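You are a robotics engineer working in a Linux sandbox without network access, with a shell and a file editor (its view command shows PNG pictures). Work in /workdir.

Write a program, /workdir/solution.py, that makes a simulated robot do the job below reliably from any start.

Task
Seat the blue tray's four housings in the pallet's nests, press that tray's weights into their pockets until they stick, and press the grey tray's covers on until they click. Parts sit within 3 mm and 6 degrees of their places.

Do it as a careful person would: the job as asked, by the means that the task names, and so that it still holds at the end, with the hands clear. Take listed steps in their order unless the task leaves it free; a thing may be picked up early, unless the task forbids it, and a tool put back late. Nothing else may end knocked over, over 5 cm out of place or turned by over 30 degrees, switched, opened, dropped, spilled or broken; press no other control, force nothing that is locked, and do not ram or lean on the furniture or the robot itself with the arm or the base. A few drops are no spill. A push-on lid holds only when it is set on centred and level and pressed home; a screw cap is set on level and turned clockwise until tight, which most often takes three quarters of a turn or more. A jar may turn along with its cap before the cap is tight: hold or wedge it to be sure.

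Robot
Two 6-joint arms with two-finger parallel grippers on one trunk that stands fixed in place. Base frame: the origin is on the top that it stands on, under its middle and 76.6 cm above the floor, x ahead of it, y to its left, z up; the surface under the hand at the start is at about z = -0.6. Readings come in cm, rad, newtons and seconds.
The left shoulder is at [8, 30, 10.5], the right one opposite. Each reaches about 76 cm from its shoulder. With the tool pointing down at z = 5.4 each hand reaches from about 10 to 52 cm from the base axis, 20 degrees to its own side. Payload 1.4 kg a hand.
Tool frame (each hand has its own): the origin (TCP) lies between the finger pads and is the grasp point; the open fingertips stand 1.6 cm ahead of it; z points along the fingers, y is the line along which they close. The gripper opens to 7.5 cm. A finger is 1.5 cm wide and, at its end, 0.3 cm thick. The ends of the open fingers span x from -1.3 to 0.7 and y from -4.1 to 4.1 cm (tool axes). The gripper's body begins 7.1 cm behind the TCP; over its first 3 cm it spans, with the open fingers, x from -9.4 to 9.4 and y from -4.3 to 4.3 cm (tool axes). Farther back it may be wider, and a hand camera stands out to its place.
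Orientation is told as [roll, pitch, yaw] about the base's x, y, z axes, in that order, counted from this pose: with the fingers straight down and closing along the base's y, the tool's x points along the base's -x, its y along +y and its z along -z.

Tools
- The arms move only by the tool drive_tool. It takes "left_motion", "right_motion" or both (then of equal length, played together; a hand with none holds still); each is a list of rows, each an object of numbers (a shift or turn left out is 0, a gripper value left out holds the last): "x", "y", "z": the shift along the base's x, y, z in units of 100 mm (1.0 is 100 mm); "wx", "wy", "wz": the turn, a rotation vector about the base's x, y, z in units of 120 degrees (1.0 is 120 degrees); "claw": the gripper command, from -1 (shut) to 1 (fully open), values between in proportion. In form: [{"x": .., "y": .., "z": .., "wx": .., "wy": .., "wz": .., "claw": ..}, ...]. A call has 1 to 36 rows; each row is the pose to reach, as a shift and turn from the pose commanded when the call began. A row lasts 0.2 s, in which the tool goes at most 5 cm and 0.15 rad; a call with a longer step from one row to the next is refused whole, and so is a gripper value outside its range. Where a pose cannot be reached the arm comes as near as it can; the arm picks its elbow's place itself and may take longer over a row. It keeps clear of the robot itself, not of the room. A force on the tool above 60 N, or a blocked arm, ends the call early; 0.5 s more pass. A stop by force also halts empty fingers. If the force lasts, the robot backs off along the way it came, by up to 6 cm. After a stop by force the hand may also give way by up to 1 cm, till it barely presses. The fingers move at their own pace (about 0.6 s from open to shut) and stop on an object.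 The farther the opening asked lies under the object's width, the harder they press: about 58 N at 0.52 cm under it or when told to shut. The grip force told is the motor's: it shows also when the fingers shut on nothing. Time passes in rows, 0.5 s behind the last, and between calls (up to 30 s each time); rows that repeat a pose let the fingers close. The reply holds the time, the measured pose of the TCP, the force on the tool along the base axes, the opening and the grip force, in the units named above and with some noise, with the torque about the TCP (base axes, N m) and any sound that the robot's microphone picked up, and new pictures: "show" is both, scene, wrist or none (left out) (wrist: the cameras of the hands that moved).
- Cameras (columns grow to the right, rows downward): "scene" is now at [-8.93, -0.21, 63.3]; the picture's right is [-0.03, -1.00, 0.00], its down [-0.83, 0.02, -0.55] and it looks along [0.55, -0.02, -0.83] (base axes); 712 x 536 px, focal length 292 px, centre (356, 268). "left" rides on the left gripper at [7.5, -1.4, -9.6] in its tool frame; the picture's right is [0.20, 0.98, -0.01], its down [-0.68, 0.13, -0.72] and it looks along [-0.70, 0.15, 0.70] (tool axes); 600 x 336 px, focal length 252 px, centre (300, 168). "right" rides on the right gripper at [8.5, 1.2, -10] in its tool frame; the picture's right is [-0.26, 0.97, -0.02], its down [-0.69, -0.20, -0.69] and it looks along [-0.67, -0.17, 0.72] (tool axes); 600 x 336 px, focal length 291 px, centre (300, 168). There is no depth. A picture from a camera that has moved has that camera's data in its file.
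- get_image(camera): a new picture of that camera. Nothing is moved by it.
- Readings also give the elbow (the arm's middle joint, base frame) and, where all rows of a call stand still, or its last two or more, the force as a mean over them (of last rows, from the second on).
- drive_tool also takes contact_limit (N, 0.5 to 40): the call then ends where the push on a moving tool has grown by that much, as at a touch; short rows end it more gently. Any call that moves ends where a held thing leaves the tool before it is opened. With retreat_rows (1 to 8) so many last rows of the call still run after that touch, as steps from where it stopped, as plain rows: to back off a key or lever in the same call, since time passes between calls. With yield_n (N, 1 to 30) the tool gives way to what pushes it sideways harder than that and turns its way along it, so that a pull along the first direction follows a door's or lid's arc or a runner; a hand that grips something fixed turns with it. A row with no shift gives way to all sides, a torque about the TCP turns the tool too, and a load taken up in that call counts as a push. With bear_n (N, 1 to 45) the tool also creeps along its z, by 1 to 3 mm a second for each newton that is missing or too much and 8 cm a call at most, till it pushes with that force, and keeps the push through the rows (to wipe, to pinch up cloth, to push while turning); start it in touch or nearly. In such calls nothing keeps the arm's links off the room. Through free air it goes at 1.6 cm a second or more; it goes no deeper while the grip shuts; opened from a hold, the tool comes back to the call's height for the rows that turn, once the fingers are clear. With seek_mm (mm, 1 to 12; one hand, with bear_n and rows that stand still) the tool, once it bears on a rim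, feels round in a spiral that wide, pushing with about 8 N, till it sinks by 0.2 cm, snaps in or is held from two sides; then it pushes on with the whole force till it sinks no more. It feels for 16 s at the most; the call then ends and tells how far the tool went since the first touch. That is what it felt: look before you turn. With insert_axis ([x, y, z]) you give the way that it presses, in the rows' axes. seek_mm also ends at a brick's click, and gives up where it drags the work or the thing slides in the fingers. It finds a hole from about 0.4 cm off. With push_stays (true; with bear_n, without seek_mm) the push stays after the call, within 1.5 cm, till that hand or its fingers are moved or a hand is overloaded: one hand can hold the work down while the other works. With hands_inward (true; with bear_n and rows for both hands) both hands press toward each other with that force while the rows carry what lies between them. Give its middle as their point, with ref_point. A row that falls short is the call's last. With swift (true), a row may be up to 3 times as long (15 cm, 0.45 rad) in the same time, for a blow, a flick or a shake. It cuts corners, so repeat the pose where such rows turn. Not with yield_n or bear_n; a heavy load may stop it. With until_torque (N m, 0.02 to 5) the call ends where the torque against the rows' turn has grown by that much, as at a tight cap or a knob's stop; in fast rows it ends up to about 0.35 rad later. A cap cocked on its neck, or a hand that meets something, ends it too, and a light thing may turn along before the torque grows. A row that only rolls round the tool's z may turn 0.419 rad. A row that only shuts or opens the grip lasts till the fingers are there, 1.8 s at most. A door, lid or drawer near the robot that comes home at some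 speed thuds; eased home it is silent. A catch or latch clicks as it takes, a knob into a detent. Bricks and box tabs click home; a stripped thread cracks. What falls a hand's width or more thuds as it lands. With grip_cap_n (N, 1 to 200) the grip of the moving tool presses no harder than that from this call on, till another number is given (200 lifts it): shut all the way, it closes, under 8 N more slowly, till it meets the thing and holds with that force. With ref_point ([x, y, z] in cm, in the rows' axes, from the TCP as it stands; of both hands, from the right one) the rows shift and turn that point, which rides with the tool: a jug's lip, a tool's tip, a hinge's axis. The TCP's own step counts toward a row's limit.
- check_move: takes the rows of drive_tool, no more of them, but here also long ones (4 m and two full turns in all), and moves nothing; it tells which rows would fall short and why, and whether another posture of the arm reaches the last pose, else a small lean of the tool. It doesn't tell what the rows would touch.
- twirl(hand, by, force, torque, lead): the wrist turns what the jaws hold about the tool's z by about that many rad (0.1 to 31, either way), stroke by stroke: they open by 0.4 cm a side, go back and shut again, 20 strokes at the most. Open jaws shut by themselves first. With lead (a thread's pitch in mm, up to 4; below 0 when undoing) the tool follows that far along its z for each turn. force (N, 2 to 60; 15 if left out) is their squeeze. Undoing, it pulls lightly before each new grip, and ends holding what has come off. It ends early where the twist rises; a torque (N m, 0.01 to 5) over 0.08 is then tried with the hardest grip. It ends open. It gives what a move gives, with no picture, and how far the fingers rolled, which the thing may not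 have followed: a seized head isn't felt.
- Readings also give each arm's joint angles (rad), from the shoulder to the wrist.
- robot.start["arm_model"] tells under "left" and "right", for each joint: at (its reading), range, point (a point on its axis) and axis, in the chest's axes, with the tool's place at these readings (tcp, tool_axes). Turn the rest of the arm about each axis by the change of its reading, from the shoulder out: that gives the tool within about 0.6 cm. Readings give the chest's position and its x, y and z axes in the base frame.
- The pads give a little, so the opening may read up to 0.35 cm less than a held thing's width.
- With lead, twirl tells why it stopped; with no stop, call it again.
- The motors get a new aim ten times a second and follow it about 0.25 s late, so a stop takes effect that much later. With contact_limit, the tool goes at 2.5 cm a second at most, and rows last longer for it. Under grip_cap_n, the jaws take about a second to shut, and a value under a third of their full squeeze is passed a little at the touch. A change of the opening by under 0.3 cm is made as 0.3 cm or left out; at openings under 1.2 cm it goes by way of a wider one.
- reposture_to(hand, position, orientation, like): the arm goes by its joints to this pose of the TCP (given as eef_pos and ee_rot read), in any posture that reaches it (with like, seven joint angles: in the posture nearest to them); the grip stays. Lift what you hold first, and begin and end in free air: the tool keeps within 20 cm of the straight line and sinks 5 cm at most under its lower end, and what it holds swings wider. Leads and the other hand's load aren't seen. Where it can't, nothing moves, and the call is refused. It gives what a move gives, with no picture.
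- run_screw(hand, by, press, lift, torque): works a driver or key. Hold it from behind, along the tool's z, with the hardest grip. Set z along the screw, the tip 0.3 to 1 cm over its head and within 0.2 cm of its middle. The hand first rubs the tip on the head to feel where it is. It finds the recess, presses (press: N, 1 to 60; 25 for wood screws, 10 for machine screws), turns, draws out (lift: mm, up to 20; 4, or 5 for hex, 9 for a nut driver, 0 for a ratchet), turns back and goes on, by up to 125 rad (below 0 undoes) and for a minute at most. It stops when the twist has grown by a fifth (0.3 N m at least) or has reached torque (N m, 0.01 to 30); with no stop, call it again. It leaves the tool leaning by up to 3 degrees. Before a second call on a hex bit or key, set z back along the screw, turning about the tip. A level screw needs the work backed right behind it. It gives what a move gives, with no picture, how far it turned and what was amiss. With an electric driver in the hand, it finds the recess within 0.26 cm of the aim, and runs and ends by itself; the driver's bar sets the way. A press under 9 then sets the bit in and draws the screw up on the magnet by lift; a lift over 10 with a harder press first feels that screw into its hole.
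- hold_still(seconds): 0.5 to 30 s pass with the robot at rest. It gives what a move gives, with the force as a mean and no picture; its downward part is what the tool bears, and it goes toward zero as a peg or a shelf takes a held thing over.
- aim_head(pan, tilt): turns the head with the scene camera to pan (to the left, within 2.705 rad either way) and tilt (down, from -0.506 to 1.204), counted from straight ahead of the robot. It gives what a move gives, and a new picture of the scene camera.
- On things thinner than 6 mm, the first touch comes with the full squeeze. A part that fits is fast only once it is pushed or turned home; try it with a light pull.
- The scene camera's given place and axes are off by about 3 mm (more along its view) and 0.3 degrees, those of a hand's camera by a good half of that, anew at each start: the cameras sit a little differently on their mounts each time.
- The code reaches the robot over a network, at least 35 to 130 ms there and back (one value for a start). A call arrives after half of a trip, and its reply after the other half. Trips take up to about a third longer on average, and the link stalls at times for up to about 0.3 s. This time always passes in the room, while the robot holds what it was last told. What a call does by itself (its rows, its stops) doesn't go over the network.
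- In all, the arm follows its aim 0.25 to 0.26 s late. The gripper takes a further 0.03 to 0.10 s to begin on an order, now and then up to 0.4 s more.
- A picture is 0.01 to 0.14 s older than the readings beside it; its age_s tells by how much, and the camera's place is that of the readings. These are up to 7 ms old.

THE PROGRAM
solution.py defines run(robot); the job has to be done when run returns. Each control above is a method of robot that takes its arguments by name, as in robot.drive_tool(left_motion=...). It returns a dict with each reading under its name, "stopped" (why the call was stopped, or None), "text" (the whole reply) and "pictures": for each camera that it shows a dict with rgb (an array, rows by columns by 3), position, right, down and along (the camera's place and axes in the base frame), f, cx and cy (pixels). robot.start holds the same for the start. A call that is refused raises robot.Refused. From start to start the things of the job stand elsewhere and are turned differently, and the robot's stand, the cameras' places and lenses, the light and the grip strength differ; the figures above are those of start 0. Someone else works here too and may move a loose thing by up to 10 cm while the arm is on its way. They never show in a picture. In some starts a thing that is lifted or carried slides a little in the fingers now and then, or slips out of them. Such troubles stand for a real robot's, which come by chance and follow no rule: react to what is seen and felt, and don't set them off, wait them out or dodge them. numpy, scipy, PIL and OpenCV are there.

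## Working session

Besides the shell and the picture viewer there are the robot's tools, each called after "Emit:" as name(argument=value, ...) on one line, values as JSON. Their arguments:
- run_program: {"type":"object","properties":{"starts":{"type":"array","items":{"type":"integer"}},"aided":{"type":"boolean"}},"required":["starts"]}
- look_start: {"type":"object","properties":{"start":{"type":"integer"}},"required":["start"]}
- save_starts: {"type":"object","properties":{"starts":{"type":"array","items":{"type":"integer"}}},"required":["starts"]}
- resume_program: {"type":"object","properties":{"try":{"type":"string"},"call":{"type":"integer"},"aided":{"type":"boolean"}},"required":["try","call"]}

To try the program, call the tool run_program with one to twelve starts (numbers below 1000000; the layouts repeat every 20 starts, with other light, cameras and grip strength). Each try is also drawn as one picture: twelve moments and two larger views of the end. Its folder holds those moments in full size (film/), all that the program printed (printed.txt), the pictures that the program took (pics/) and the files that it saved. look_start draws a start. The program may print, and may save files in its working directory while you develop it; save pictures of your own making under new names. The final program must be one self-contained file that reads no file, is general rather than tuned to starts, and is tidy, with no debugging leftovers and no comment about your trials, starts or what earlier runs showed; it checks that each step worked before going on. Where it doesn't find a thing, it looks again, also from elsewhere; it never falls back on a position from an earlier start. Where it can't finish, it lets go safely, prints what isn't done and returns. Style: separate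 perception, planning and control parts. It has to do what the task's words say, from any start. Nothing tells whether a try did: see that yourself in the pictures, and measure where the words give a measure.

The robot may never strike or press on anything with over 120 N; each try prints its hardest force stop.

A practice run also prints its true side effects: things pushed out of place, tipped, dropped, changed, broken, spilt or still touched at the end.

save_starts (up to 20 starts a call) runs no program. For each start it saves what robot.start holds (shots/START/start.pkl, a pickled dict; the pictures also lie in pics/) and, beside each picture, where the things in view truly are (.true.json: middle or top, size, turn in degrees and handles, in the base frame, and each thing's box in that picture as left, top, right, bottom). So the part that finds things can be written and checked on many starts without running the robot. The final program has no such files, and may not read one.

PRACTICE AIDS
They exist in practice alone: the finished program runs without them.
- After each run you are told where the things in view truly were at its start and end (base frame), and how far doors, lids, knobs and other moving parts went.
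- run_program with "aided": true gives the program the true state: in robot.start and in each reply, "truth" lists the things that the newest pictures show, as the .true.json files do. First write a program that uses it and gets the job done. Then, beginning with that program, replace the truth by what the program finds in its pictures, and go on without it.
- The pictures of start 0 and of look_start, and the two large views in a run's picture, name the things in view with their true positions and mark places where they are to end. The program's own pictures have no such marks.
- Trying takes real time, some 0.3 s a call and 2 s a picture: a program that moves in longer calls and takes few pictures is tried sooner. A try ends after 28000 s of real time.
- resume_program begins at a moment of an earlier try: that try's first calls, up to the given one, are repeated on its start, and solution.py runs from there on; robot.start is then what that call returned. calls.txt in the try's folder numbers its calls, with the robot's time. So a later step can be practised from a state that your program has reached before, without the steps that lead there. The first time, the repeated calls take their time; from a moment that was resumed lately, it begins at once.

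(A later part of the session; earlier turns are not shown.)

```bash
cd /workdir && cat src/e_planning.py && cat src/a_geometry.py
```

```text
# =============================================================================
# Planning: grasps, pairings and routes
# =============================================================================

FINGERS_DOWN = np.diag([-1.0, 1.0, -1.0])
HALF_TURNS = level((0, 0, 0), np.array([0, np.pi]))
NO_WAY = 1000.0
LEANS = (0, 6, -6, 12, -12, 18, -18, 24, -24)


def tool_pose(tip, yaw, lean=0):
    """The tool with its fingertips at a point, turned about the vertical and leaning about its closing line."""
    return frame(tip, rot(UP * yaw * DEG) @ rot([0, -lean * DEG, 0]) @ FINGERS_DOWN) @ frame(-FINGERTIP)


@dataclass
class Grasp:
    pose: np.ndarray            # of the tool, in the part's frame
    width: float
    opening: float              # on the way in and out
    cost: float


def grasps_from(options):
    return [Grasp(tool_pose(tip, yaw, lean), width, opening, cost + (lean / 10) ** 2)
            for tip, yaw, width, opening, cost in options for lean in LEANS]


GRASPS = {
    HOUSING: grasps_from([((0, y, -1.5), yaw, 0.35, 2.2, 0) for y in (-4.1, 4.1) for yaw in (0, 180)]),
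    WEIGHT: grasps_from([((0, 0, -0.32), yaw, 2.2, 3.1, 0) for yaw in (0, 180)]
                        + [((0, 0, -0.32), yaw, 4.4, 5.3, 2) for yaw in (90, -90)]),
    COVER: grasps_from([((0, 0, 0.25), yaw, 2.25, 3.2, 0) for yaw in range(0, 360, 15)]),
}
PRESSES = grasps_from([((0, 0, 0), yaw, 0, 0, 0) for yaw in range(0, 360, 15)])


class Station:
    """One nest, and the parts that are done there."""

    def __init__(self, pallet, nest):
        self.pallet, self.nest, self.parts = pallet, np.array(nest), {}

    def seat(self, shape):
        if shape is HOUSING:
            return Seat(self.pallet, frame(self.nest + SEAT_HEIGHT[shape] * UP), self)
        return Seat(self.parts[HOUSING], frame(SEAT_HEIGHT[shape] * UP), self)


@dataclass
class Seat:
    """A place for a part: at a station, or (without one) a spot to put it down on the way."""
    parent: Located
    anchor: np.ndarray
    station: Station = None

    @property
    def pose(self):
        return self.parent.pose @ self.anchor

    def offset(self, part):
        """How a part lies against this seat: sideways and upward in cm, tilt and turn in degrees."""
        local = inv(self.pose) @ part.pose
        turn = (yaw_of(local) / DEG + 90) % 180 - 90
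        return np.array([norm(origin(local) * FLAT), local[2, 3], tilt_of(local) / DEG, abs(turn)])


def in_steps(poses, step):
    """The way through the poses, without the first, in steps that one row can make."""
    way = []
    for a, b in zip(poses, poses[1:]):
        shift, turn = origin(b) - origin(a), rotvec(b @ inv(a))
        count = int(max(norm(shift) / step, norm(turn) / 0.14)) + 1
        shares = np.arange(1, count + 1)[:, None] / count
        way.extend(frame(origin(a) + shares * shift, rot(shares * turn) @ a[:3, :3]))
    return way


def within_reach(chain, poses):
    """The poses, each leaning outward as far as the wrist's range asks for."""
    for _ in range(12):
        joints, margin = chain.inverse(poses)
        excess = np.where(margin > -1, np.clip(joints[:, 3] - chain.high[3] + 0.035, 0, 0.2), 0.2)
        if excess.max() < 0.01:
            break
        axes = unit(np.cross(origin(poses) - chain.points[0], UP))
        poses = frame(origin(poses), rot(axes * 0.55 * excess[:, None]) @ poses[:, :3, :3])
    return poses


class Planner:
    RELAY_COST = 3.0

    def __init__(self, world):
        self.world = world
        self.leaflet = None
        self.cleared = []       # spots on the tray from which a housing has gone

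    def keep_clear_behind(self, pallet):
        """The leaflet leans backward behind the pallet and the covers: the hands stay out of that wedge."""
        self.leaflet = pallet.pose @ frame((13.5, 13.0, -PALLET.foot), rot([0, 35 * DEG, 0]))

    def fouls(self, poses, opening):
        """For each tool pose, whether the gripper would come near the leaflet."""
        if self.leaflet is None:
            return np.zeros(len(poses), bool)
        corners = np.r_[gripper_blocks(opening).reshape(-1, 3), [(11, -4, -9), (11, 4, -9)]]
        x, y, _ = np.moveaxis(apply(inv(self.leaflet) @ poses, corners), -1, 0)
        return ((x > 0) & (y < 0) & (y > -50)).any(-1)

    def crowding(self, poses, openings, ignored):
        """For each tool pose, how much of the fingers would lie in or close to other things (0 to 1)."""
        points = np.array([[(x, side * (opening / 2 + out), z) for side in (-1, 1)
                            for z, far, out in ((1.55, -0.45, 0.26), (0.2, -1.6, 0.5), (-1.2, -2.9, 0.75), (-3, -4, 1.5))
                            for x in (far, 0.7)] for opening in openings])
        points = apply(poses, points)
        hits = np.zeros(len(poses))
        for thing in self.world.things:
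            if thing not in ignored:
                local = apply(inv(thing.pose), points)
                hits += np.mean([thing.shape.contains(local, gap).any(-1) for gap in (-0.5, -0.2, 0, 0.2)], axis=0)
        return hits

    def costs(self, tool, place, grasps, ignored):
        """How awkward each grasp is on a part at that place."""
        poses = place @ np.array([grasp.pose for grasp in grasps])
        joints, margin = tool.joints_for(shifted(poses, UP))
        cost = (np.maximum(0.2 - margin, 0) * 10) ** 2 + 0.2 * joints[:, 5] ** 2
        cost += 8 * self.crowding(poses, [grasp.opening for grasp in grasps], ignored) + 15 * self.fouls(poses, 3)
        return np.where(margin > 0.03, cost, NO_WAY)

    def taking_costs(self, tool, shape, pose, part):
        return self.costs(tool, pose, GRASPS[shape], [part]) + [grasp.cost for grasp in GRASPS[shape]]

    def putting_costs(self, tool, shape, seat, parts):
        return np.array([self.costs(tool, seat.pose @ turn, GRASPS[shape], parts) for turn in HALF_TURNS])

    def best_grasp(self, tool, part, seat):
        """The cost of the best way for a tool to bring a part to a seat, its grasp, and the seat turned to suit."""
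        cost = self.taking_costs(tool, part.shape, part.pose, part) + self.putting_costs(tool, part.shape, seat, [part])
        turn, best = np.unravel_index(cost.argmin(), cost.shape)
        return cost.min(), GRASPS[part.shape][best], Seat(seat.parent, seat.anchor @ HALF_TURNS[turn], seat.station)

    def best_press(self, tool, place, part):
        """The tool pose, against a part, with which it is best pressed on at that place; None if there is none."""
        poses = np.array([press.pose for press in PRESSES])
        cost = self.costs(tool, place, PRESSES, [part]) + [press.cost for press in PRESSES]
        cost += 3 * norm(rotvec(inv(tool.pose) @ place @ poses))
        return poses[cost.argmin()] if cost.min() < NO_WAY else None

    def free_spots(self, shape):
        spots = [Seat(self.world.table, level(place + shape.foot * UP, yaw * DEG))
                 for place in self.cleared for yaw in (-45, 0, 45)]
        lying = [thing for thing in self.world.things if not isinstance(thing.parent, Tool)]
        return [spot for spot in spots if all(
            apart(spot.pose, thing.pose) > shape.slices[0][0] + thing.shape.slices[0][0] for thing in lying)]

    def next_move(self, shape, parts, seats):
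        """Pairs parts with seats, and returns the hand, part and seat of the move to make first, or None."""
        hands, tools = zip(*self.world.tools.items())
        spots = self.free_spots(shape)
        sources = [(part.pose, part) for part in parts] + [(spot.pose, None) for spot in spots]
        taking = np.array([[self.taking_costs(tool, shape, *source) for source in sources] for tool in tools])
        putting = np.array([[self.putting_costs(tool, shape, seat, parts).min(0) for seat in seats + spots]
                            for tool in tools])
        by_hand = (taking[:, :, None] + putting[:, None]).min(-1)
        by_hand[hands.index("left" if shape is COVER else "right")] += 1.0
        single, p, s = by_hand.min(0), len(parts), len(seats)
        relayed = single[:p, s:, None] + single[None, p:, :s] + self.RELAY_COST
        ways = np.concatenate([single[:p, None, :s], relayed], 1)
        lengths = np.array([[apart(part.pose, seat.pose) for seat in seats] for part in parts])
        cost = ways.min(1) - 100 * (lengths < 5)
        pairs = [pair for pair in zip(*linear_sum_assignment(cost + (lengths / 50) ** 2)) if cost[pair] < NO_WAY / 2]
        if not pairs:
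            return None
        stock = frame(np.mean([origin(part.pose) for part in parts], axis=0))
        i, j = min(pairs, key=lambda pair: cost[pair] - 0.3 * apart(stock, seats[pair[1]].pose))
        way = ways[i, :, j].argmin()
        goal = s + way - 1 if way else j
        return hands[by_hand[:, i, goal].argmin()], parts[i], (seats + spots)[goal]

    def safe_height(self, tool, goal):
        """How high the tool has to go between here and the goal to pass over everything with its load."""
        load = [thing for thing in self.world.things if thing.parent is tool]
        hanging = max([FINGERTIP[2]] + [tool.pose[2, 3] - thing.pose[2, 3] + thing.shape.foot for thing in load])
        width = max([2.0] + [apart(tool.pose, thing.pose) + thing.shape.slices[0][0] for thing in load])
        way = frame(np.linspace(origin(tool.pose), origin(goal), 20))
        tops = [thing.pose[2, 3] + thing.shape.top + 5 * np.sin(tilt_of(thing.pose)) for thing in self.world.things
                if thing not in load and apart(way, thing.pose).min() < width + 10]
        return max(tops + [self.world.table.pose[2, 3] + PALLET.foot]) + hanging + 1.3

    def route(self, tool, goal, height):
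        """The tool's readings on a way up to a height, round the arm's base and down to the goal."""
        chain, ends = tool.chain, np.array([tool.pose, goal])
        lifts = np.maximum(height - ends[:, 2, 3], 0)[:, None] * UP
        ends = within_reach(chain, np.array([tool.reading, tool.reading_for(goal)]))
        tops = within_reach(chain, shifted(ends, lifts))
        joints = chain.inverse(tops)[0]
        count = int(max(apart(*tops) / 3.2, norm(rotvec(inv(tops[0]) @ tops[1])) / 0.125,
                        abs(joints[1] - joints[0]).max() / 0.18)) + 2
        shares = np.linspace(0, 1, count)[:, None]
        axes = chain.forward(joints[0] + shares * (joints[1] - joints[0]))[0][:, :3, :3]
        x, y, z = (origin(tops) - chain.points[0]).T
        polar = np.c_[np.hypot(x, y), np.arctan2(y, x), z]
        radius, angle, z = (polar[0] + shares * (polar[1] - polar[0])).T
        arcs = []
        for inward in (0, 3, 6, 9):
            nearer = radius - inward * np.minimum(1, 1.5 * np.sin(np.pi * shares[:, 0]))
            arcs.append(frame(np.c_[nearer * np.cos(angle), nearer * np.sin(angle), z] + chain.points[0], axes))
        arc = min(arcs, key=lambda poses: self.fouls(poses @ inv(tool.reading) @ tool.pose, tool.opening).sum())
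        return [ends[0], *within_reach(chain, arc), ends[1]]


"""Seats four speaker housings in a pallet and fits their weights and covers.

Lengths are in cm, angles in rad, and poses are 4 x 4 matrices (or stacks of them).
"""
import itertools
from dataclasses import dataclass

import cv2
import numpy as np
from scipy import ndimage
from scipy.linalg import block_diag
from scipy.optimize import linear_sum_assignment
from scipy.spatial.transform import Rotation

# =============================================================================
# Geometry
# =============================================================================

DEG = np.pi / 180
UP = np.array([0.0, 0.0, 1.0])
FLAT = np.array([1.0, 1.0, 0.0])


def norm(vectors):
    return np.linalg.norm(vectors, axis=-1)


def unit(vectors):
    return vectors / np.maximum(norm(vectors), 1e-9)[..., None]


def rot(vector):
    return Rotation.from_rotvec(vector).as_matrix()


def rotvec(pose):
    return Rotation.from_matrix(pose[..., :3, :3]).as_rotvec()


def orthonormal(matrix):
    u, _, vt = np.linalg.svd(np.array(matrix, float))
    return u @ vt


def frame(place=(0, 0, 0), axes=np.eye(3)):
    pose = np.zeros(np.broadcast_shapes(np.shape(place)[:-1], axes.shape[:-2]) + (4, 4))
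    pose[..., :3, :3], pose[..., :3, 3], pose[..., 3, 3] = axes, place, 1
    return pose


def level(place, yaw=0.0):
    return frame(place, rot(np.multiply.outer(yaw, UP)))


def origin(pose):
    return pose[..., :3, 3]


def inv(pose):
    return np.linalg.inv(pose)


def apply(pose, points):
    return np.asarray(points) @ pose[..., :3, :3].swapaxes(-1, -2) + pose[..., None, :3, 3]


def shifted(pose, shift):
    return frame(origin(pose) + shift, pose[..., :3, :3])


def twist(six):
    """The pose given by a shift and a rotation vector."""
    return frame(six[..., :3], rot(six[..., 3:]))


def untwist(pose):
    return np.concatenate([origin(pose), rotvec(pose)], -1)


def yaw_of(pose):
    return np.arctan2(pose[..., 1, 0], pose[..., 0, 0])


def tilt_of(pose):
    return np.arccos(np.clip(abs(pose[..., 2, 2]), 0, 1))


def apart(a, b):
    """The distance of two poses as seen from above."""
    return norm((origin(a) - origin(b)) * FLAT)


class Chain:
    """The kinematics of one arm as its motors see it."""
    JOINTS = [0, 1, 3, 4, 5, 6]

    def __init__(self, start, hand):
        model, chest = start["arm_model"][hand], np.array(start["chest position"])
        self.home = np.array(model["at"])[self.JOINTS]
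        self.low, self.high = np.array(model["range"])[self.JOINTS].T
        self.points = np.array(model["point"])[self.JOINTS] + chest
        self.axes = unit(np.array(model["axis"], float)[self.JOINTS])
        self.tool = frame(model["tcp"] + chest, orthonormal(model["tool_axes"]).T)

    def forward(self, joints):
        """The tool's pose, and how it shifts and turns with each joint."""
        turns = rot(((joints - self.home)[..., None] * self.axes).reshape(-1, 3)).reshape(joints.shape + (3, 3))
        links = frame(self.points, turns) @ frame(-self.points)
        for k in range(1, 6):
            links[..., k, :, :] = links[..., k - 1, :, :] @ links[..., k, :, :]
        tool = links[..., 5, :, :] @ self.tool
        axes = (links[..., :3, :3] @ self.axes[..., None])[..., 0]
        levers = origin(tool)[..., None, :] - origin(links @ frame(self.points))
        return tool, np.concatenate([np.cross(axes, levers), axes], -1)

    def swung(self, tool, shift):
        """The tool's pose after a small shift that is made with the wrist at rest."""
        joints = self.inverse(tool)[0]
        before, slopes = self.forward(joints)
        joints[:3] += np.linalg.solve(slopes[:3, :3].T, shift)
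        return self.forward(joints)[0] @ inv(before) @ tool

    def inverse(self, tool, joints=None):
        """The joint angles for tool poses, and how far they stay inside their ranges (below 0: no way)."""
        if joints is None:
            x, y, _ = np.moveaxis(origin(tool) - self.points[0], -1, 0)
            joints = np.broadcast_to(self.home, tool.shape[:-2] + (6,)).copy()
            joints[..., 0] = np.arctan2(y, x)
            upright, slopes = self.forward(joints)
            joints[..., 5] += (rotvec(tool @ inv(upright)) * slopes[..., 5, 3:]).sum(-1)
        scale = np.repeat([1.0, 20.0], 3)
        for _ in range(30):
            reached, slopes = self.forward(joints)
            error = np.concatenate([origin(tool) - origin(reached), rotvec(tool @ inv(reached))], -1) * scale
            if abs(error).max() < 1e-3:
                break
            slopes = slopes * scale
            step = np.linalg.solve(slopes @ slopes.swapaxes(-1, -2) + 0.1 * np.eye(6), slopes @ error[..., None])[..., 0]
            joints = joints + step / np.maximum(1, abs(step).max(-1, keepdims=True) / 0.4)
        margin = np.minimum(joints - self.low, self.high - joints).min(-1)
        return joints, np.where(norm(error) < 0.05, margin, -1.0)
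```

```bash
cd /workdir && cat src/b_shapes.py src/c_vision.py
```

```text
# =============================================================================
# Shapes of the parts and of the fingers
# =============================================================================

# What the inner side of an edge looks like against the outer side. BAND is the
# housing's rim: a narrow grey strip with black inside it.
DARK, LIGHT, COOL, WARM, BAND = np.eye(5)
BAND_WIDTH = 0.16
NEAR, ALL, FAR = 1, 0, -1
OVAL, SQUARE = 2.245, 12.0


@dataclass
class Outline:
    """Points on edges that run counter-clockwise, and from which side they show."""
    points: np.ndarray
    tangents: np.ndarray
    cues: np.ndarray
    sides: np.ndarray

    def __len__(self):
        return len(self.points)

    def __getitem__(self, which):
        return Outline(*(field[which] for field in vars(self).values()))

    def moved(self, shift):
        return Outline(self.points + shift, self.tangents, self.cues, self.sides)

    def thinned(self, count):
        return self[np.unique(np.linspace(0, len(self) - 1, count).astype(int))]

    def shown_to(self, eye):
        facing = (np.cross(self.tangents, UP) * unit(eye - self.points)).sum(-1)
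        return self.sides * (facing - 0.05) >= 0


def joined(*outlines):
    return Outline(*map(np.concatenate, zip(*(vars(each).values() for each in outlines))))


def oval(a, b, z, cue=DARK, side=ALL, count=80):
    angles = (np.arange(count) + 0.5) * 2 * np.pi / count
    circle = np.c_[np.cos(angles), np.sin(angles)]
    points = circle * [a, b] / np.linalg.norm(circle, OVAL, axis=1, keepdims=True)
    points = np.c_[points, np.full(count, z)]
    tangents = unit(np.roll(points, -1, 0) - np.roll(points, 1, 0))
    return Outline(points, tangents, np.tile(cue, (count, 1)), np.full(count, side))


def polyline(corners, step, cue, side=ALL):
    corners, pieces = np.array(corners, float), []
    for a, b in zip(corners, corners[1:]):
        count = max(3, round(norm(b - a) / step))
        pieces.append(Outline(np.linspace(a, b, count + 2)[1:-1], np.tile(unit(b - a), (count, 1)),
                              np.tile(cue, (count, 1)), np.full(count, side)))
    return joined(*pieces)


def oblong(a, b, z, step, cue, side=ALL):
    return polyline([(a, b, z), (-a, b, z), (-a, -b, z), (a, -b, z), (a, b, z)], step, cue, side)


def within(points, a, b, power=OVAL):
    return abs(points[..., 0] / a) ** power + abs(points[..., 1] / b) ** power < 1


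@dataclass(eq=False)
class Shape:
    """A thing's form. Its origin lies in the middle of its main edge, x along its length."""
    name: str
    outline: Outline
    slices: list                # level sections (half length, half width, z), the widest first
    foot: float                 # how far it reaches below the origin
    top: float = 0.0            # and above it
    rest: float = 0.0           # the origin's usual height over the table
    hollow: float = 0.0         # how deep one can look into it
    power: float = OVAL
    middles: tuple = ((0, 0, 0),)
    from_afar: Outline = None   # what shows of it when its fine edges don't

    def hides(self, points, eye, own):
        """Which of the points, its own or another thing's, it keeps from the eye (all in its own frame)."""
        hidden = np.zeros(len(points), bool)
        rays = (eye - points) / np.maximum(eye[2] - points[:, 2:], 1e-3)
        for middle in self.middles:
            ends = points - middle
            behind = np.any([(ends[:, 2] < z - (0.3 if own else 0))
                             & within(ends + rays * (z - ends[:, 2:]), a + 0.15, b + 0.15, self.power)
                             for a, b, z in self.slices], axis=0)
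            in_hollow = ((ends[:, 2] > -self.hollow) & within(ends, 4.9, 3.85)
                         & within(ends - rays * ends[:, 2:], 4.9, 3.85))
            hidden |= behind & ~in_hollow
        return hidden

    def contains(self, points, gap):
        """Which of the points lie in its body or within a gap of its sides."""
        (a, b, z), inside = self.slices[0], False
        for middle in self.middles:
            ends = points - middle
            in_hollow = (ends[..., 2] > -self.hollow) & within(ends, a - 0.5 - gap, b - 0.5 - gap)
            inside = inside | (within(ends, a + gap, b + gap, self.power) & (ends[..., 2] < z) & ~in_hollow)
        return inside


NESTS = tuple((x, y, 0) for x in (-6.25, 6.25) for y in (-5.25, 5.25))
NEST = joined(oval(5.82, 4.76, -0.03, LIGHT + WARM, FAR, 48), oval(5.82, 4.76, -0.15, LIGHT + WARM, NEAR, 48),
              oval(5.285, 4.23, 0, DARK, count=48), oval(3.845, 2.79, -1.365, COOL, count=48))
PALLET = Shape("pallet", joined(*map(NEST.moved, NESTS), oblong(12.58, 10.53, -1.44, 1.4, LIGHT)),
               [(5.85, 4.8, 0)], foot=2.55, rest=2.55, hollow=1.5, middles=NESTS)
HOUSING = Shape("housing", oval(5.222, 4.164, 0, BAND, count=120),
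                [(5.3, 4.25, 0), (5.3, 4.25, -1.9), (4.4, 3.4, -3.0)], foot=3.6, rest=4.4, hollow=2.1,
                from_afar=joined(oval(5.2, 4.15, 0, DARK, FAR), oval(5.05, 4.0, -1.8, DARK, NEAR)))
WEIGHT = Shape("weight", joined(oblong(2.205, 1.105, 0, 0.22, LIGHT + WARM, FAR),
                                oblong(2.2, 1.1, -0.04, 0.22, LIGHT + WARM, NEAR)),
               [(2.2, 1.1, 0)], foot=0.5, rest=2.08, power=SQUARE)
COVER = Shape("cover", joined(oval(5.32, 4.265, 0, LIGHT, FAR), oval(5.335, 4.28, -0.07, LIGHT, NEAR),
                              oval(2.945, 1.895, 0.23, DARK, count=48)),
              [(5.35, 4.3, 0.1), (5.1, 4.05, -0.85), (1.15, 1.15, 0.9)], foot=0.85, top=0.9, rest=1.21)

# Where each part's origin belongs: over its nest's top, or over its housing's rim.
SEAT_HEIGHT = {HOUSING: 2.25, WEIGHT: -1.5, COVER: 0.25}

FULLY_OPEN = 7.5
FINGERTIP = np.array([0.05, 0.0, 1.55])
# A finger's sections in the tool frame: z, x from, x to, thickness.
FINGER_SECTIONS = ((1.55, -0.45, 0.65, 0.26), (-1.22, -2.9, 0.67, 0.74),
                   (-5.6, -4.0, 0.69, 2.56), (-7.5, -4.0, 0.69, 2.6))


def open_fingers():
    """The outline that the fully open fingers show to the hand's camera."""
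    corners = np.array([(-3.0, 0.08, -1.35), (-0.45, 0.01, 1.51), (0.55, 0.02, 1.55), (0.65, 0.26, 1.55),
                        (0.667, 0.742, -1.22), (0.686, 2.557, -5.6)]) + [0, FULLY_OPEN / 2, 0]
    return joined(polyline(corners[::-1], 0.3, DARK), polyline(corners * [1, -1, 1], 0.3, DARK))


def gripper_blocks(opening):
    """The gripper as convex blocks, each given by its corners in the tool frame."""
    blocks = [list(itertools.product((-9.4, 0.3), (-4.6, 4.6), (-6.9, -9.0)))]
    for side in (-1, 1):
        for pair in zip(FINGER_SECTIONS, FINGER_SECTIONS[1:]):
            blocks.append([(x, side * (opening / 2 + y), z)
                           for z, x0, x1, thick in pair for x in (x0, x1) for y in (0, thick)])
    return np.array(blocks)


# =============================================================================
# Perception: edges in one picture
# =============================================================================

class Picture:
    """A camera picture, with the means to find edges of a given kind in it."""
    DIRECTIONS = 16

    def __init__(self, data):
        self.rgb = cv2.GaussianBlur(np.asarray(data["rgb"], np.float32), (0, 0), 0.6)
        self.size = np.array(self.rgb.shape[1::-1])
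        self.focal = data["f"]
        self.centre = np.array([data["cx"], data["cy"]]) - 0.5
        self.told = frame(data["position"], orthonormal([data["right"], data["down"], data["along"]]).T)
        self.blocked = np.zeros(self.rgb.shape[:2], np.uint8)
        self._gaps = None

    def pixels(self, points):
        return points[..., :2] / np.maximum(points[..., 2:], 0.5) * self.focal + self.centre

    def at(self, image, pixels):
        where = np.clip(pixels + 0.5, 0, self.size - 1).astype(int)
        return image[where[..., 1], where[..., 0]]

    def shows(self, pixels):
        return ((pixels > 3) & (pixels < self.size - 4)).all(-1) & (self.at(self.blocked, pixels) == 0)

    def block_out(self, blocks):
        self.blocked[:] = 0
        for corners in self.pixels(blocks):
            cv2.fillConvexPoly(self.blocked, cv2.convexHull(np.round(corners).astype(np.int32)), 1)
        self.blocked = cv2.dilate(self.blocked, np.ones((9, 9), np.uint8))

    def trace(self, pose, outline):
        """An outline's pixels, their outward normals, and how they shift with a twist of its pose."""
        points = apply(pose, outline.points)
        depth = np.maximum(points[:, 2], 0.5)
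        slope = np.zeros((len(points), 2, 3))
        slope[:, 0, 0] = slope[:, 1, 1] = self.focal / depth
        slope[:, :, 2] = -points[:, :2] * (self.focal / depth ** 2)[:, None]
        slope = slope @ pose[:3, :3]
        normals = unit((slope @ outline.tangents[..., None])[..., 0])[:, ::-1] * [-1, 1]
        turning = np.cross(outline.points[:, None], slope)
        return self.pixels(points), normals, np.concatenate([slope, turning], 2)

    def edge_gaps(self, pixels, normals, cues):
        """How far each pixel lies from an edge of its direction and kind."""
        if self._gaps is None:
            self._gaps = np.array(list(self._gap_maps()))
        count = self.DIRECTIONS
        direction = np.round(np.arctan2(normals[..., 1], normals[..., 0]) * count / (2 * np.pi)).astype(int)
        x, y = np.moveaxis(np.clip(pixels + 0.5, 0, self.size - 1).astype(int), -1, 0)
        kinds = cues.argmax(1) % 4, (4 - cues[:, ::-1].argmax(1)) % 4
        return np.minimum(*(self._gaps[kind // 2 * count + (direction + kind * count // 2) % count, y, x]
                            for kind in kinds))

    def _gap_maps(self):
        smooth = cv2.GaussianBlur(self.rgb, (0, 0), 0.7)
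        light = smooth.mean(2)
        for channel in (light, smooth[..., 0] - smooth[..., 2]):
            gx, gy = (cv2.Sobel(channel, cv2.CV_32F, *way) / (light + 40) * 1250 for way in ((1, 0), (0, 1)))
            rows, columns = np.nonzero(
                cv2.Canny(gx.astype(np.int16), gy.astype(np.int16), 120, 200, L2gradient=True))
            angles = np.arctan2(gy[rows, columns], gx[rows, columns])
            for direction in np.arange(self.DIRECTIONS) * 2 * np.pi / self.DIRECTIONS:
                alike = np.cos(angles - direction) > 0.88
                free = np.ones(light.shape, np.uint8)
                free[rows[alike], columns[alike]] = 0
                yield cv2.distanceTransform(free, cv2.DIST_L2, 3)

    def nearest_edges(self, pixels, normals, cues, widths, reach):
        """The offset along each normal to the likeliest edge of its kind, and that edge's strength."""
        offsets = np.arange(-reach - 0.5, reach + 0.6, 0.5)

        def colours(beyond):
            grid = pixels[:, None] + (offsets + np.reshape(beyond, (-1, 1)))[..., None] * normals[:, None]
            along = normals[:, None, ::-1] * [1, -1]
            return np.mean([cv2.remap(self.rgb, (grid + k * along).astype(np.float32), None, cv2.INTER_CUBIC,
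                                      borderMode=cv2.BORDER_REPLICATE) for k in (-1.5, 0, 1.5)], axis=0)

        if cues[0] @ BAND:
            response = band_response(lambda beyond: colours(beyond).mean(2), widths)
        else:
            response = step_response(colours(-0.5), colours(0.5), cues)
        before, here, after = response[:, :-2], response[:, 1:-1], response[:, 2:]
        offsets = offsets[1:-1]
        merit = ((here >= before) & (here > after)) * here / (here + 0.08) * np.exp(-0.5 * (offsets / reach) ** 2)
        best = np.arange(len(pixels)), merit.argmax(1)
        found = merit[best] > 0
        fine = 0.25 * (after - before)[best] / np.maximum((2 * here - before - after)[best], 1e-6)
        return offsets[best[1]] + fine * found, here[best] * found

    def balanced(self):
        """The colours without the camera's cast, with white at about 1."""
        colours = self.rgb.reshape(-1, 3)
        light = colours.mean(1)
        pale = colours[(light >= np.median(light)) & (colours.max(1) < 250) & (np.ptp(colours, axis=1) < 0.25 * light)]
        cast = np.median(pale / pale.mean(1, keepdims=True), axis=0) if len(pale) else 1
        return self.rgb / cast / np.percentile(light, 97)


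def step_response(inner, outer, cues):
    def warmth(colours):
        return (colours[..., 0] - colours[..., 2]) / (colours.mean(2) + 40)

    light = inner.mean(2)
    lighter = (outer.mean(2) - light) / ((light.max(1) + light.min(1))[:, None] / 2 + 40)
    warmer = warmth(outer) - warmth(inner)
    return norm(np.maximum(np.stack([lighter, -lighter, warmer, -warmer], 2), 0) * cues[:, None, :4])


def band_response(light, widths):
    """Matches the two steps on either side of a grey band; the band's own shade is fitted, too."""
    half = widths / 2
    inside, outside = light(-half - 2), light(half + 2)
    inner_step, outer_step = light(0.5 - half) - light(-0.5 - half), light(half + 0.5) - light(half - 0.5)
    overlap = np.exp(-(widths[:, None] / 2) ** 2)
    scale = (inside.min(1) + outside.max(1))[:, None] / 2 + 50
    responses = []
    for shade in np.median(inside.min(1)) + np.geomspace(15, 120, 10):
        rise, onward = np.maximum(shade - inside, 5), outside - shade
        size = np.sqrt(rise ** 2 + onward ** 2 + 2 * rise * onward * overlap + 1)
        responses.append(np.maximum(rise * inner_step + onward * outer_step, 0) / size / scale)
    return max(responses, key=lambda response: response.max(1).sum())


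EDGE_NOISE = 0.9                # pixels; generous, as neighbouring points err alike


@dataclass
class Fit:
    pose: np.ndarray            # in the camera's frame
    covariance: np.ndarray
    support: float              # the share of the outline that lies on edges


def rough_twist(picture, outline, pose, covariance):
    """Searches the likely twists of a pose, ever more finely, for one that puts the outline on edges."""
    outline = outline.thinned(120)
    pixels, normals, slope = picture.trace(pose, outline)
    basis = np.linalg.cholesky(covariance)
    _, sizes, modes = np.linalg.svd((slope @ basis).reshape(-1, 6), full_matrices=False)
    basis, sizes = basis @ modes.T, sizes / np.sqrt(len(outline)) + 1e-6
    if sizes[0] < 0.7:
        return np.zeros(6)
    shifts = (slope @ basis).reshape(-1, 6).T
    chance = np.random.default_rng(0)
    trials = chance.normal(size=(int(np.clip(250 * sizes[0], 500, 5000)), 6))
    trials *= np.where(sizes > 0.4 * sizes[0], 1.4, 0.8)
    for tolerance in np.geomspace(max(2.5, sizes[0] / 2), 2, 4 + int(2 * np.sqrt(sizes[0]))):
        moved = pixels + (trials @ shifts).reshape(len(trials), -1, 2)
        misses = np.minimum(picture.edge_gaps(moved, normals, outline.cues) / tolerance, 1)
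        cost = np.where(picture.shows(moved), misses, 0.7).mean(1) + 0.004 * norm(trials) ** 2
        best = trials[np.argsort(cost)[:40]]
        scatter = chance.normal(size=(480, 6)) * np.minimum(0.6, 0.25 * tolerance / sizes)
        trials = np.r_[best, np.repeat(best, 12, 0) + scatter]
    return basis @ best[0]


def fit_outline(picture, outline, pose, covariance):
    """Fits an outline that is expected at a pose. A seventh unknown lets all its edges swell alike."""
    prior = np.linalg.inv(block_diag(covariance, 0.35 ** 2))
    change = np.r_[rough_twist(picture, outline, pose, covariance), 0]
    for reach, slack in ((3.5, 2.0), (3, 1.2), (2.5, 0.8), (2, 0.7)):
        pixels, normals, slope = picture.trace(pose @ twist(change[:6]), outline)
        across = np.c_[(normals[:, None] @ slope)[:, 0], np.ones(len(outline))]
        widths = BAND_WIDTH * abs((across[:, :3] * np.cross(outline.tangents, UP)).sum(1))
        offsets, strengths = picture.nearest_edges(pixels, normals, outline.cues, widths, reach)
        offsets = offsets - change[6]
        shown = picture.shows(pixels)
        trust = shown * strengths ** 2 / (strengths ** 2 + 0.02 ** 2)
        step = np.zeros(7)
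        for _ in range(4):
            weights = trust / (1 + ((offsets - across @ step) / slack) ** 2) ** 2 / EDGE_NOISE ** 2
            knowledge = across.T @ (across * weights[:, None]) + prior
            step = np.linalg.solve(knowledge, across.T @ (weights * offsets) - prior @ change)
        change = np.r_[untwist(twist(change[:6]) @ twist(step[:6])), change[6] + step[6]]
    on_edge = (abs(offsets - across @ step) < 1) & (trust > 0.4)
    support = on_edge.sum() / max(shown.sum(), 0.8 * len(outline))
    Fit.dev = change[6], outline, offsets - across @ step, weights  # DEV
    return Fit(pose @ twist(change[:6]), np.linalg.inv(knowledge)[:6, :6], support)


def sweep(picture, camera, outline, places):
    """Tries an outline at many level poses; yields those that match, the best first."""
    outline, view = outline.thinned(110), inv(camera)
    yaws = np.arange(-90, 90, 9) * DEG
    costs = np.ones((len(yaws), len(places)))
    middles = apply(view, places)[:, None].astype(np.float32)
    for cost, yaw in zip(costs, yaws):
        axes = (view @ level((0, 0, 0), yaw))[:3, :3].T
        points = middles + (outline.points @ axes).astype(np.float32)
        pixels = picture.pixels(points)
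        normals = (picture.pixels(points + 0.1 * outline.tangents @ axes) - pixels)[..., ::-1] * [-1, 1]
        tolerance = np.maximum(2.5, 0.6 * picture.focal / middles[..., 2])
        misses = np.minimum(picture.edge_gaps(pixels, normals, outline.cues) / tolerance, 1)
        shown = outline.sides * (middles[:, 0] @ (np.cross(outline.tangents, UP) @ axes).T) <= 0
        cost[:] = (np.where(picture.shows(pixels), misses, 0.8) * shown).sum(1) / shown.sum(1)
    while costs.size and costs.min() < 0.7:
        turn, best = np.unravel_index(costs.argmin(), costs.shape)
        yield level(places[best], yaws[turn])
        costs[:, norm(places - places[best]) < 2] = 1


def colour_masks(picture):
    """For each shape, where the picture has its colour and where it has that of its tray."""
    colours = picture.balanced()
    red, green, blue = np.moveaxis(colours, 2, 0)
    light = colours.mean(2)
    is_blue = (blue > 1.2 * green) & (blue > 1.4 * red) & (blue > 0.12)
    is_grey = np.ptp(colours, axis=2) < 0.22 * light
    is_beige = (red > 1.05 * blue) & (red > 0.9 * green) & (light > 0.45)
    own = {PALLET: is_beige, HOUSING: (light < 0.3) & (np.ptp(colours, axis=2) < 0.07),
           WEIGHT: (light > 0.35) & (np.ptp(colours, axis=2) < 0.35 * light), COVER: is_grey & (light > 0.65)}
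    return own, {HOUSING: is_blue, WEIGHT: is_blue, COVER: is_grey & (light > 0.15)}


def share_of(mask, picture, points):
    """The share of the points in view (in the camera's frame, along the last axis) that fall on a mask."""
    pixels = picture.pixels(points)
    shown = picture.shows(pixels)
    return (picture.at(mask, pixels) & shown).sum(-1) / np.maximum(shown.sum(-1), 0.6 * shown.shape[-1])
```

```bash
cd /workdir && cat dev/harness.py dev/build.sh dev/ed.py dev/sum.py dev/show.sh dev/replay.py dev/fake.py; ls; ls runs 2>/dev/null | tail -20
```

```text
# ---- development harness (not part of the final program)
import sys as _sys, pickle as _pk, os as _os, time as _time, traceback as _tb
np.set_printoptions(precision=2,suppress=True,linewidth=220)
_NM={'pallet':'nest pallet','housing':'speaker housing','weight':'ballast weight','cover':'housing cover'}
_CEN={'pallet':[0,0,-1.275],'housing':[0,0,-1.8],'weight':[0,0,-.25],'cover':[0,0,.05]}
class _S: f=None; log=[]; truth=None; fits=[]; job=None; n=0; save=True
def _w(*a): print(*a,file=_S.f)
def _nm(t): return f'{t.shape.name[0].upper()}{(t.slot[0]-79)//6}' if hasattr(t,'shape') else 'fing'
def note(kind,t,n,sup,surp,ch,slack): _S.fits.append(f"{_nm(t)}{'~' if slack else ''}:{n}/{sup:.2f}/{surp:.0f}")
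def _true(t):
    T=[x for x in _S.truth or [] if x['name']==_NM[t.shape.name]]
    if not T: return None
    c=apply(t.pose,[_CEN[t.shape.name]])[0]; x=min(T,key=lambda x:norm(x['centre']-c)); tc=np.array(x['centre'])
    if t.shape is COVER: tc=tc-.25*np.array([np.cos(x['yaw']*DEG),np.sin(x['yaw']*DEG),0])
    return tc,c,x
class _Robot:
    def __init__(s,r): s._r=r; s.start=r.start; s.Refused=r.Refused; _S.log.append(('start',{},dict(r.start)))
    def __getattr__(s,name):
        def call(**kw):
            try: r=getattr(s._r,name)(**kw)
            except s.Refused as e: _w('REFUSED',name,e); _S.log.append((name,kw,str(e))); raise
            _S.log.append((name,kw,dict(r))); _S.n+=1
            if r.get('truth'): _S.truth=r['truth']
            if name=='drive_tool':
                h='left' if 'left_motion' in kw else 'right'; st=[f.name for f in _tb.extract_stack()[-5:-2]]
                x=[l for l in r['text'].split('\n') if not l.startswith(('left_','right_','chest','head','time','left joints allow','right joints allow'))]
                w=_S.job.arms[h].wanted
                _w(f"  #{_S.n} t{r['time']:.0f} {'.'.join(st)} {h[0]}{len(kw[h+'_motion'])}",np.array(r[h+'_eef_pos']),'e',r[h+'_eef_pos']-origin(w),'F',np.round(r.get(h+'_mean force',r[h+'_contact_force'])).astype(int),'o',r[h+'_opening'],*x)
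            return r
        return call
def _overlay(W,cam,seen,tag):
    im=(255*(np.clip(cam.picture.rgb,0,255)/255)**.7).astype(np.uint8); k=2; im=cv2.resize(im,None,fx=k,fy=k,interpolation=cv2.INTER_CUBIC)
    for t in W.things:
        o=W.visible_outline(cam,t)
        if o:
            for u in cam.picture.pixels(apply(inv(cam.pose)@t.pose,o.points[::1 if cam.parent else 2])): cv2.circle(im,tuple(np.round((u+.5)*k-.5).astype(int).tolist()),1,(0,255,0) if t in seen else (255,0,0),-1)
    cv2.putText(im,tag,(6,30),0,1,(255,255,0),2); _os.makedirs('ov',exist_ok=True); cv2.imwrite(f'ov/{_S.n:04d}.jpg',im[...,::-1],[1,88])
def _install():
    ob=World.observe
    def observe(W,cam,*a,**k):
        if _S.fits: _w('   earlier fits',*_S.fits)
        _S.fits=[]; r=ob(W,cam,*a,**k); _w(f'  #{_S.n} LOOK',*_S.fits); _S.fits=[]
        if cam.parent:
            near=sorted([t for t in W.things if apart(t.pose,cam.parent.pose)<6 and t.shape is not PALLET],key=lambda t:t.slot[0]); o=[]
            for t in near:
                x=_true(t)
                if x: o+=[_nm(t),'err',x[1]-x[0],f"yaw {(yaw_of(t.pose)/DEG-x[2]['yaw']+90)%180-90:.1f} tilt {tilt_of(t.pose)/DEG:.1f}/{x[2]['tilt']}"]
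                if t.parent is cam.parent: u=_S.job.world.belief.mean[t.slot]; o+=['inhand',np.r_[u[:3],u[3:]/DEG]]
            if o: _w('      ',*o)
        _overlay(W,cam,r[0],str(_S.n)); return r
    World.observe=observe
    for name in [n for n in vars(Job) if n not in('run','__init__','use','over','loose','check_hold','clear_away','report') and callable(getattr(Job,n)) and not isinstance(vars(Job)[n],staticmethod)]:
        def wrap(f,name=name):
            def g(self,*a,**k):
                d=[_nm(x) if isinstance(x,Thing) else x.hand if isinstance(x,Arm) else x.name if isinstance(x,Shape) else origin(x.pose) if isinstance(x,Seat) else '' for x in a]
                _w('>',name,*d); r=f(self,*a,**k); p=[x for x in a if isinstance(x,Thing)]; s=[x for x in a if isinstance(x,Seat)]
                if p and s and name!='pick': _w('<',name,'offset',s[0].offset(p[0]),origin(p[0].pose)-origin(s[0].pose),r if isinstance(r,(bool,np.bool_)) else '')
                return r
            return g
        setattr(Job,name,wrap(getattr(Job,name)))
def run(robot):
    _S.f=open('out.txt','w',buffering=1); _install(); t0=_time.time(); c0=_time.process_time(); pr=print
    def both(*a,**k):
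        pr(*a,**k)
        if 'file' not in k: _w('PRINT',*a)
    globals()['print']=both
    try:
        _S.job=Job(_Robot(robot)); _S.job.run()
    except BaseException: _w(_tb.format_exc()); raise
    finally:
        print('done',[len(s.parts) for s in _S.job.stations],'real',round(_time.time()-t0),'cpu',round(_time.process_time()-c0))
        if _S.save: _pk.dump(_S.log,open('log.pkl','wb'))
cd /workdir
if [ "$1" = final ]; then cat src/*.py | grep -v '# DEV' > solution.py; else cat src/*.py dev/harness.py > solution.py; fi
python3 -m py_compile solution.py; wc -l solution.py
def ed(f,*pairs):
    p='/workdir/'+(f if '/' in f else [x for x in __import__('glob').glob('src/*.py',root_dir='/workdir') if x.startswith('src/'+f)][0]); s=open(p).read()
    for a,b in zip(pairs[::2],pairs[1::2]):
        assert s.count(a)==1,(s.count(a),a); s=s.replace(a,b)
    open(p,'w').write(s)
import sys,re
for d in sys.argv[1:]:
    txt=open(d+'/out.txt').read(); print('==',d,*re.findall(r'fing:\d+/(\S+)',txt))
    for blk in txt.split('> transfer ')[1:]:
        h=blk.split()[:2]; ns=re.findall(r'#(\d+)',blk); g=lambda k:(re.findall(r'< '+k+r' offset \[(.*?)\]',blk) or [''])[-1].split()
        f=lambda v:'%5.2f %5.2f %3.1f %3.1f'%tuple(map(float,v)) if v else ' '*19
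        print(h[0][0],f'{h[1]:3}',f'#{ns[0]}+{int(ns[-1])-int(ns[0])}' if ns else '','| low',f(g('lower')),'| go',f(g('let_go')),'| end',f(g('transfer')),'snap'*('snap' in blk),*re.findall(r'PRINT (.*)',blk),*re.findall(r'heard: (?!snap)(.*)',blk),'STOP'*len(re.findall('stopped',blk,re.I)))
# usage: show.sh rundir from to
awk -v a=$2 -v b=$3 '{ if (match($0,/#[0-9]+/)) n=substr($0,RSTART+1,RLENGTH-1)+0; if (n>=a && n<=b) print }' $1/out.txt | sed -E 's/ +/ /g; s/ t[0-9]+ / /; s/\[ /[/g; s/ \]/]/g' | cut -c1-${4:-230}
# puppet replay of a logged run through the current perception
import sys,re,pickle,glob
SRC=''.join(open(f).read() for f in sorted(glob.glob('/workdir/src/*.py')))
for a,b in zip(*[iter(__import__('os').environ.get('SUB','').split('|'))]*2): assert a in SRC,a; SRC=SRC.replace(a,b)
exec(SRC); np.set_printoptions(precision=2,suppress=True,linewidth=220)
FITS=[]; CUR={}
def note(fit,t,n,sup,surp,ch,slack): FITS.append(dict(fit=fit,t=t,npts=n,sup=sup,surp=surp,ch=ch,dev=Fit.dev,held=isinstance(getattr(t,'parent',0),Tool),seated=isinstance(getattr(t,'parent',0),Thing),**CUR))
def replay(d,fast=True,hook=None,upto=1e9):
    L=pickle.load(open(d+'/log.pkl','rb')); ev={}; sh=None
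    for l in open(d+'/out.txt'):
        if l.startswith('> pick'): sh=dict(H=HOUSING,W=WEIGHT,C=COVER)[l.split()[3][0]]
        m=re.match(r'  #(\d+) t\d+ (\S+)',l)
        if m: ev[int(m[1])]=(m[2],sh)
    class R: start=L[0][2]
    J=Job(R); W=J.world; part=seat=None; last=''; res=[]; pend=None; snapped=False
    for n,(nm,kw,r) in enumerate(L):
        if n>upto: break
        CUR['n']=n
        if nm=='drive_tool':
            arm=J.arms['left' if 'left_motion' in kw else 'right']; last,sh=ev[n]; pose=part and part.pose; arm.read(r)
            if r.get('heard')=='snap' or 'snap' in str(r.get('heard')): snapped=True
            if last.endswith('pick.grip'):
                part=min(W.all(sh),key=lambda t:apart(t.pose,arm.tool.pose)); snapped=False
                if arm.tool.opening>.1: part.put(arm.tool,part.pose,IN_GRIP[sh])
            if last.endswith('bring.travel'): part.loosen(IN_GRIP[sh]/3)
            if last.endswith('let_go.grip'):
                st=min(J.stations,key=lambda s:apart(s.seat(HOUSING).pose,pose))
                if apart(st.seat(HOUSING).pose,pose)>3: part.put(W.table,pose,LET_GO[sh]); continue
                seat=st.seat(sh); seat.anchor=seat.anchor@HALF_TURNS[int((inv(seat.pose)@pose)[0,0]<0)]
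                if sh is HOUSING: part.put(seat.parent,seat.pose,spread(.04,.02,.3,1.3)); st.parts[sh]=part
                else: part.put(seat.parent,shifted(seat.pose,(origin(pose)-origin(seat.pose))*FLAT),LET_GO[sh]); seat.parent.loosen(spread(.015,0,0,.5))
                J.pallet.loosen(spread(.02,0,0,.1)); pend=sh is COVER
            if 'press_on.rise' in last: part.loosen(spread(.1,.1,2,2)); pend=True
        elif nm=='get_image':
            c=kw['camera']; cam=W.cameras[c]; cam.take(r['pictures'][c]); CUR['cam']=c
            if 'calibrate' in last and c!='scene': W.measure_fingers(cam)
            seen=W.observe(cam,[J.pallet,part])[0]
            if J.pallet is None:
                J.pallet=W.discover(cam,PALLET,1,np.array([30.,0,0]),40)[0]; J.stations=[Station(J.pallet,x) for x in NESTS]
                for s in(HOUSING,WEIGHT,COVER): J.discover(cam,s)
            if pend and snapped:
                e=origin(part.pose)-origin(seat.pose); u=unit((origin(cam.pose)-origin(seat.pose))*FLAT)
                res.append((part.shape.name[0]+c[0],n,np.r_[e@u,e@np.cross(UP,u),e[2],seat.offset(part)[2:]]))
                if fast:
                    if part.shape is COVER: part.put(seat.parent,seat.pose,spread(.05,.02,.3,.7))
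                    else: part.put(seat.parent,seat.pose,spread(.1,.02,.3,2))
            pend=None
            if hook: hook(n,J,cam,seen,r)
    return J,res
if __name__=='__main__':
    for d in sys.argv[1:]:
        FITS.clear(); J,res=replay(d,upto=305 if d.endswith(('015_start10','015_start14')) else 1e9); print(d)
        for x in res: print('  ',*x)
        for c in('left','right'):
            print('   swell',c,*[f"{s.name[0]}{k[0]} {np.mean(v):.2f}±{np.std(v):.2f}" for s in(PALLET,HOUSING,WEIGHT,COVER) for k in('tray','held','seated') if len(v:=[f['dev'][0] for f in FITS if f['cam']==c and getattr(f['t'],'shape',0) is s and f['sup']>.7 and (f[k] if k!='tray' else not f['held'] and not f['seated'])])>1])
# dry run: perfect arm, first scene picture, vision stubbed out
import sys,os,pickle; s=int(sys.argv[1]); os.makedirs('/tmp/fake',exist_ok=True); os.chdir('/tmp/fake')
exec(open('/workdir/solution.py').read())
st=pickle.load(open(f'/workdir/shots/{s}/start.pkl','rb'))
if s in(1,7,10,14): st['pictures']['scene']=pickle.load(open(f'/workdir/runs/011_start{s}/log.pkl','rb'))[2][1]['pictures']['scene']
class R:
    class Refused(Exception): pass
    start=st; r={k:v for k,v in st.items() if k!='pictures'}; r['text']=''; r['stopped']=None
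    def get_image(s,camera): return dict(pictures=st['pictures'])
    def drive_tool(s,**kw):
        h='left' if 'left_motion' in kw else 'right'; rows=kw[h+'_motion']; r=s.r
        M=np.array([[x[k] for k in('x','y','z','wx','wy','wz')] for x in rows]); P=frame(r[h+'_eef_pos']+10*M[:,:3],rot(M[:,3:]*120*DEG)@Rotation.from_euler('xyz',r[h+'_ee_rot']).as_matrix()@FINGERS_DOWN)
        assert norm(np.diff(np.r_[[[0,0,0]],M[:,:3]],axis=0)).max()<.5 and len(rows)<=36
        q,m=_S.job.world.tools[h].chain.inverse(P)
        if m.min()<0: _w('UNREACHABLE',m.min(),q[m.argmin()])
        r[h+'_eef_pos']=origin(P[-1]); r[h+'_ee_rot']=Rotation.from_matrix(P[-1,:3,:3]@FINGERS_DOWN).as_euler('xyz'); r['time']+=.2*len(rows)+.65
        if 'claw' in rows[-1]:
            o=(rows[-1]['claw']+1)*3.75; w=[g.width for G in GRASPS.values() for g in G if abs(g.opening-r[h+'_opening'])<1e-6]
            r[h+'_opening']=w[0] if o==0 and w and any(f.name=='pick' for f in _tb.extract_stack()) else o
        r['heard']='snap' if any(f.name=='push' for f in _tb.extract_stack()) else None
        return dict(r)
World.observe=lambda s,c,*a,**k:(set(s.things),set()); _overlay=lambda *a:None; _S.save=False
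run(R()); print('time',R.r['time'],'calls',_S.n,open('out.txt').read().count('UNREACH'))
__pycache__
dev
pics
runs
shots
solution.py
src
start0
v
008_start0
009_start0
010_start1
010_start10
010_start14
010_start5
010_start7
011_start1
011_start10
011_start14
011_start7
012_start14
012_start7
013_start0
013_start7
014_start7
015_start0
015_start10
015_start14
015_start7
```

```bash
cd /workdir && ls runs/015_start0 runs/015_start0/film | head -40; python3 dev/sum.py runs/015_start0 runs/015_start14; cat runs/015_start0/printed.txt
```

```text
runs/015_start0:
calls.txt
film
film.png
log.pkl
out.txt
ov
pics
printed.txt
resid.pkl
solution.py

runs/015_start0/film:
00_0s.png
01_23s.png
02_61s.png
03_87s.png
04_115s.png
05_145s.png
06_201s.png
07_249s.png
08_311s.png
09_386s.png
10_531s.png
11_598s.png
== runs/015_start0 0.80/4 0.93/1 0.92/5 0.91/2 0.93/2 0.85/19
l H4  #17+18 | low  0.25  0.25 0.7 0.5 | go  0.02  0.02 0.2 0.9 | end  0.02  0.02 0.2 0.9  
l H3  #36+19 | low  0.29  0.27 0.8 0.0 | go  0.01  0.01 0.1 0.2 | end  0.01  0.01 0.1 0.2  
l H2  #56+18 | low  0.13  0.33 0.2 0.1 | go  0.05  0.01 0.3 1.6 | end  0.05  0.01 0.3 1.6  
l H1  #75+18 | low  0.13  0.20 0.6 0.1 | go  0.01  0.01 0.1 0.4 | end  0.01  0.01 0.1 0.4  
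l W7  #94+35 | low  0.10  0.23 0.1 0.5 | go  0.04  0.29 1.8 0.9 | end  0.06  0.22 2.9 0.4 snap 
l W8  #130+21 | low  0.04  0.32 0.2 0.4 | go  0.14  0.42 2.2 0.8 | end  0.14  0.42 2.2 0.8  
l W8  #152+26 | low  0.15  0.45 0.5 0.3 | go  0.09  0.36 2.8 0.4 | end  0.09  0.36 2.8 0.4  
l W8  #179+33 | low  0.00  0.26 0.4 0.3 | go  0.03  0.20 1.1 0.2 | end  0.12  0.21 1.2 0.1 snap 
l W6  #213+30 | low  0.10  0.29 0.5 0.2 | go  0.10  0.24 1.1 0.8 | end  0.11  0.22 0.7 1.3 snap 
l W5  #244+18 | low  0.09  0.41 0.7 0.4 | go  0.27  0.24 1.4 0.7 | end  0.27  0.24 1.4 0.7  
l W5  #263+33 | low  0.06  0.13 0.5 0.0 | go  0.07  0.19 1.5 0.9 | end  0.09  0.18 1.7 0.5 snap 
r C12 #297+28 | low  0.05  0.08 0.5 0.4 | go  0.12 -0.05 1.2 0.5 | end  0.12 -0.05 1.2 0.5 snap 
r C9  #326+29 | low  0.20  0.40 0.8 0.2 | go  0.29  0.18 2.3 1.0 | end  0.29  0.18 2.3 1.0  
l C9  #356+30 | low  0.05  0.14 0.2 0.1 | go  0.08  0.02 0.6 0.2 | end  0.08  0.02 0.6 0.2 snap 
r C10 #387+24 | low  0.02  0.12 0.1 0.4 | go  0.09  0.00 0.2 0.2 | end  0.09  0.00 0.2 0.2 snap 
r C11 #412+29 | low  0.02  0.09 0.4 0.3 | go  0.12  0.03 0.2 0.1 | end  0.12  0.03 0.2 0.1 snap done [3, 3, 3, 3] real 823 cpu 49 
== runs/015_start14 0.78/2 0.93/1 0.92/3 0.93/9 0.86/1 0.94/7
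l H3  #17+18 | low  0.20  0.28 0.4 0.1 | go  0.04  0.01 0.2 0.1 | end  0.04  0.01 0.2 0.1  
l H1  #36+21 | low  0.26  0.28 0.4 0.2 | go  0.04  0.01 0.2 0.3 | end  0.04  0.01 0.2 0.3  
l H2  #58+18 | low  0.09  0.22 0.3 0.5 | go  0.08  0.04 0.4 2.5 | end  0.08  0.04 0.4 2.5  
l H4  #77+18 | low  0.16  0.26 0.7 0.6 | go  0.03  0.01 0.3 1.4 | end  0.03  0.01 0.3 1.4  
l W7  #96+16 | low                     | go                     | end                      Setback: the weight isn't held. 
l W7  #113+30 | low  0.09  0.22 0.6 0.4 | go  0.03  0.24 1.8 1.0 | end  0.07  0.26 2.8 1.8 snap 
l W6  #144+21 | low  0.06  0.37 0.2 0.8 | go  0.24  0.22 1.4 0.9 | end  0.24  0.22 1.4 0.9  
l W6  #166+29 | low  0.09  0.43 0.5 0.1 | go  0.02  0.23 2.0 0.2 | end  0.06  0.22 3.0 0.6 snap 
l W5  #196+35 | low  0.04  0.18 0.2 0.1 | go  0.12  0.25 2.6 0.6 | end  0.04  0.19 2.0 0.8 snap 
l W8  #232+45 | low  0.03  0.34 0.2 0.7 | go  0.10  0.22 2.5 0.0 | end  0.07  0.20 3.2 0.5 snap 
r C10 #278+24 | low  0.03  0.19 0.4 0.0 | go  0.10  0.03 1.4 0.1 | end  0.10  0.03 1.4 0.1 snap 
l C9  #303+31 | low  0.02  0.50 0.9 0.2 | go  0.07  0.27 6.5 1.5 | end  0.07  0.27 6.5 1.5  
l C9  #335+26 | low  0.14  0.25 0.6 0.2 | go  0.03  0.25 5.1 1.0 | end  0.03  0.25 5.1 1.0  STOP
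l C9  #362+80 | low  0.09  0.22 0.9 0.1 | go  0.20  0.21 2.7 0.4 | end  0.25  0.17 2.8 0.4  
l C9  #443+88 | low  0.06  0.21 0.8 0.3 | go  0.19  0.19 1.4 0.6 | end  0.18  0.19 1.4 0.6  STOP
l C9  #532+80 | low  0.02  0.24 0.5 0.1 | go  0.13  0.22 0.9 0.2 | end  0.13  0.22 0.9 0.2  
l C9  #613+85 | low  0.03  0.21 0.6 0.1 | go  0.18  0.14 1.2 0.2 | end  0.18  0.14 1.2 0.2  
l C9  #699+72 | low  0.08 -0.02 0.9 0.1 | go  0.27  0.09 0.6 0.0 | end  0.27  0.09 0.6 0.0  
l C9  #772+69 | low  0.09  0.28 1.0 0.0 | go  0.32  0.13 1.9 0.8 | end  0.32  0.13 1.9 0.8  done [2, 3, 2, 2] real 1599 cpu 72 
done [3, 3, 3, 3] real 823 cpu 49
```

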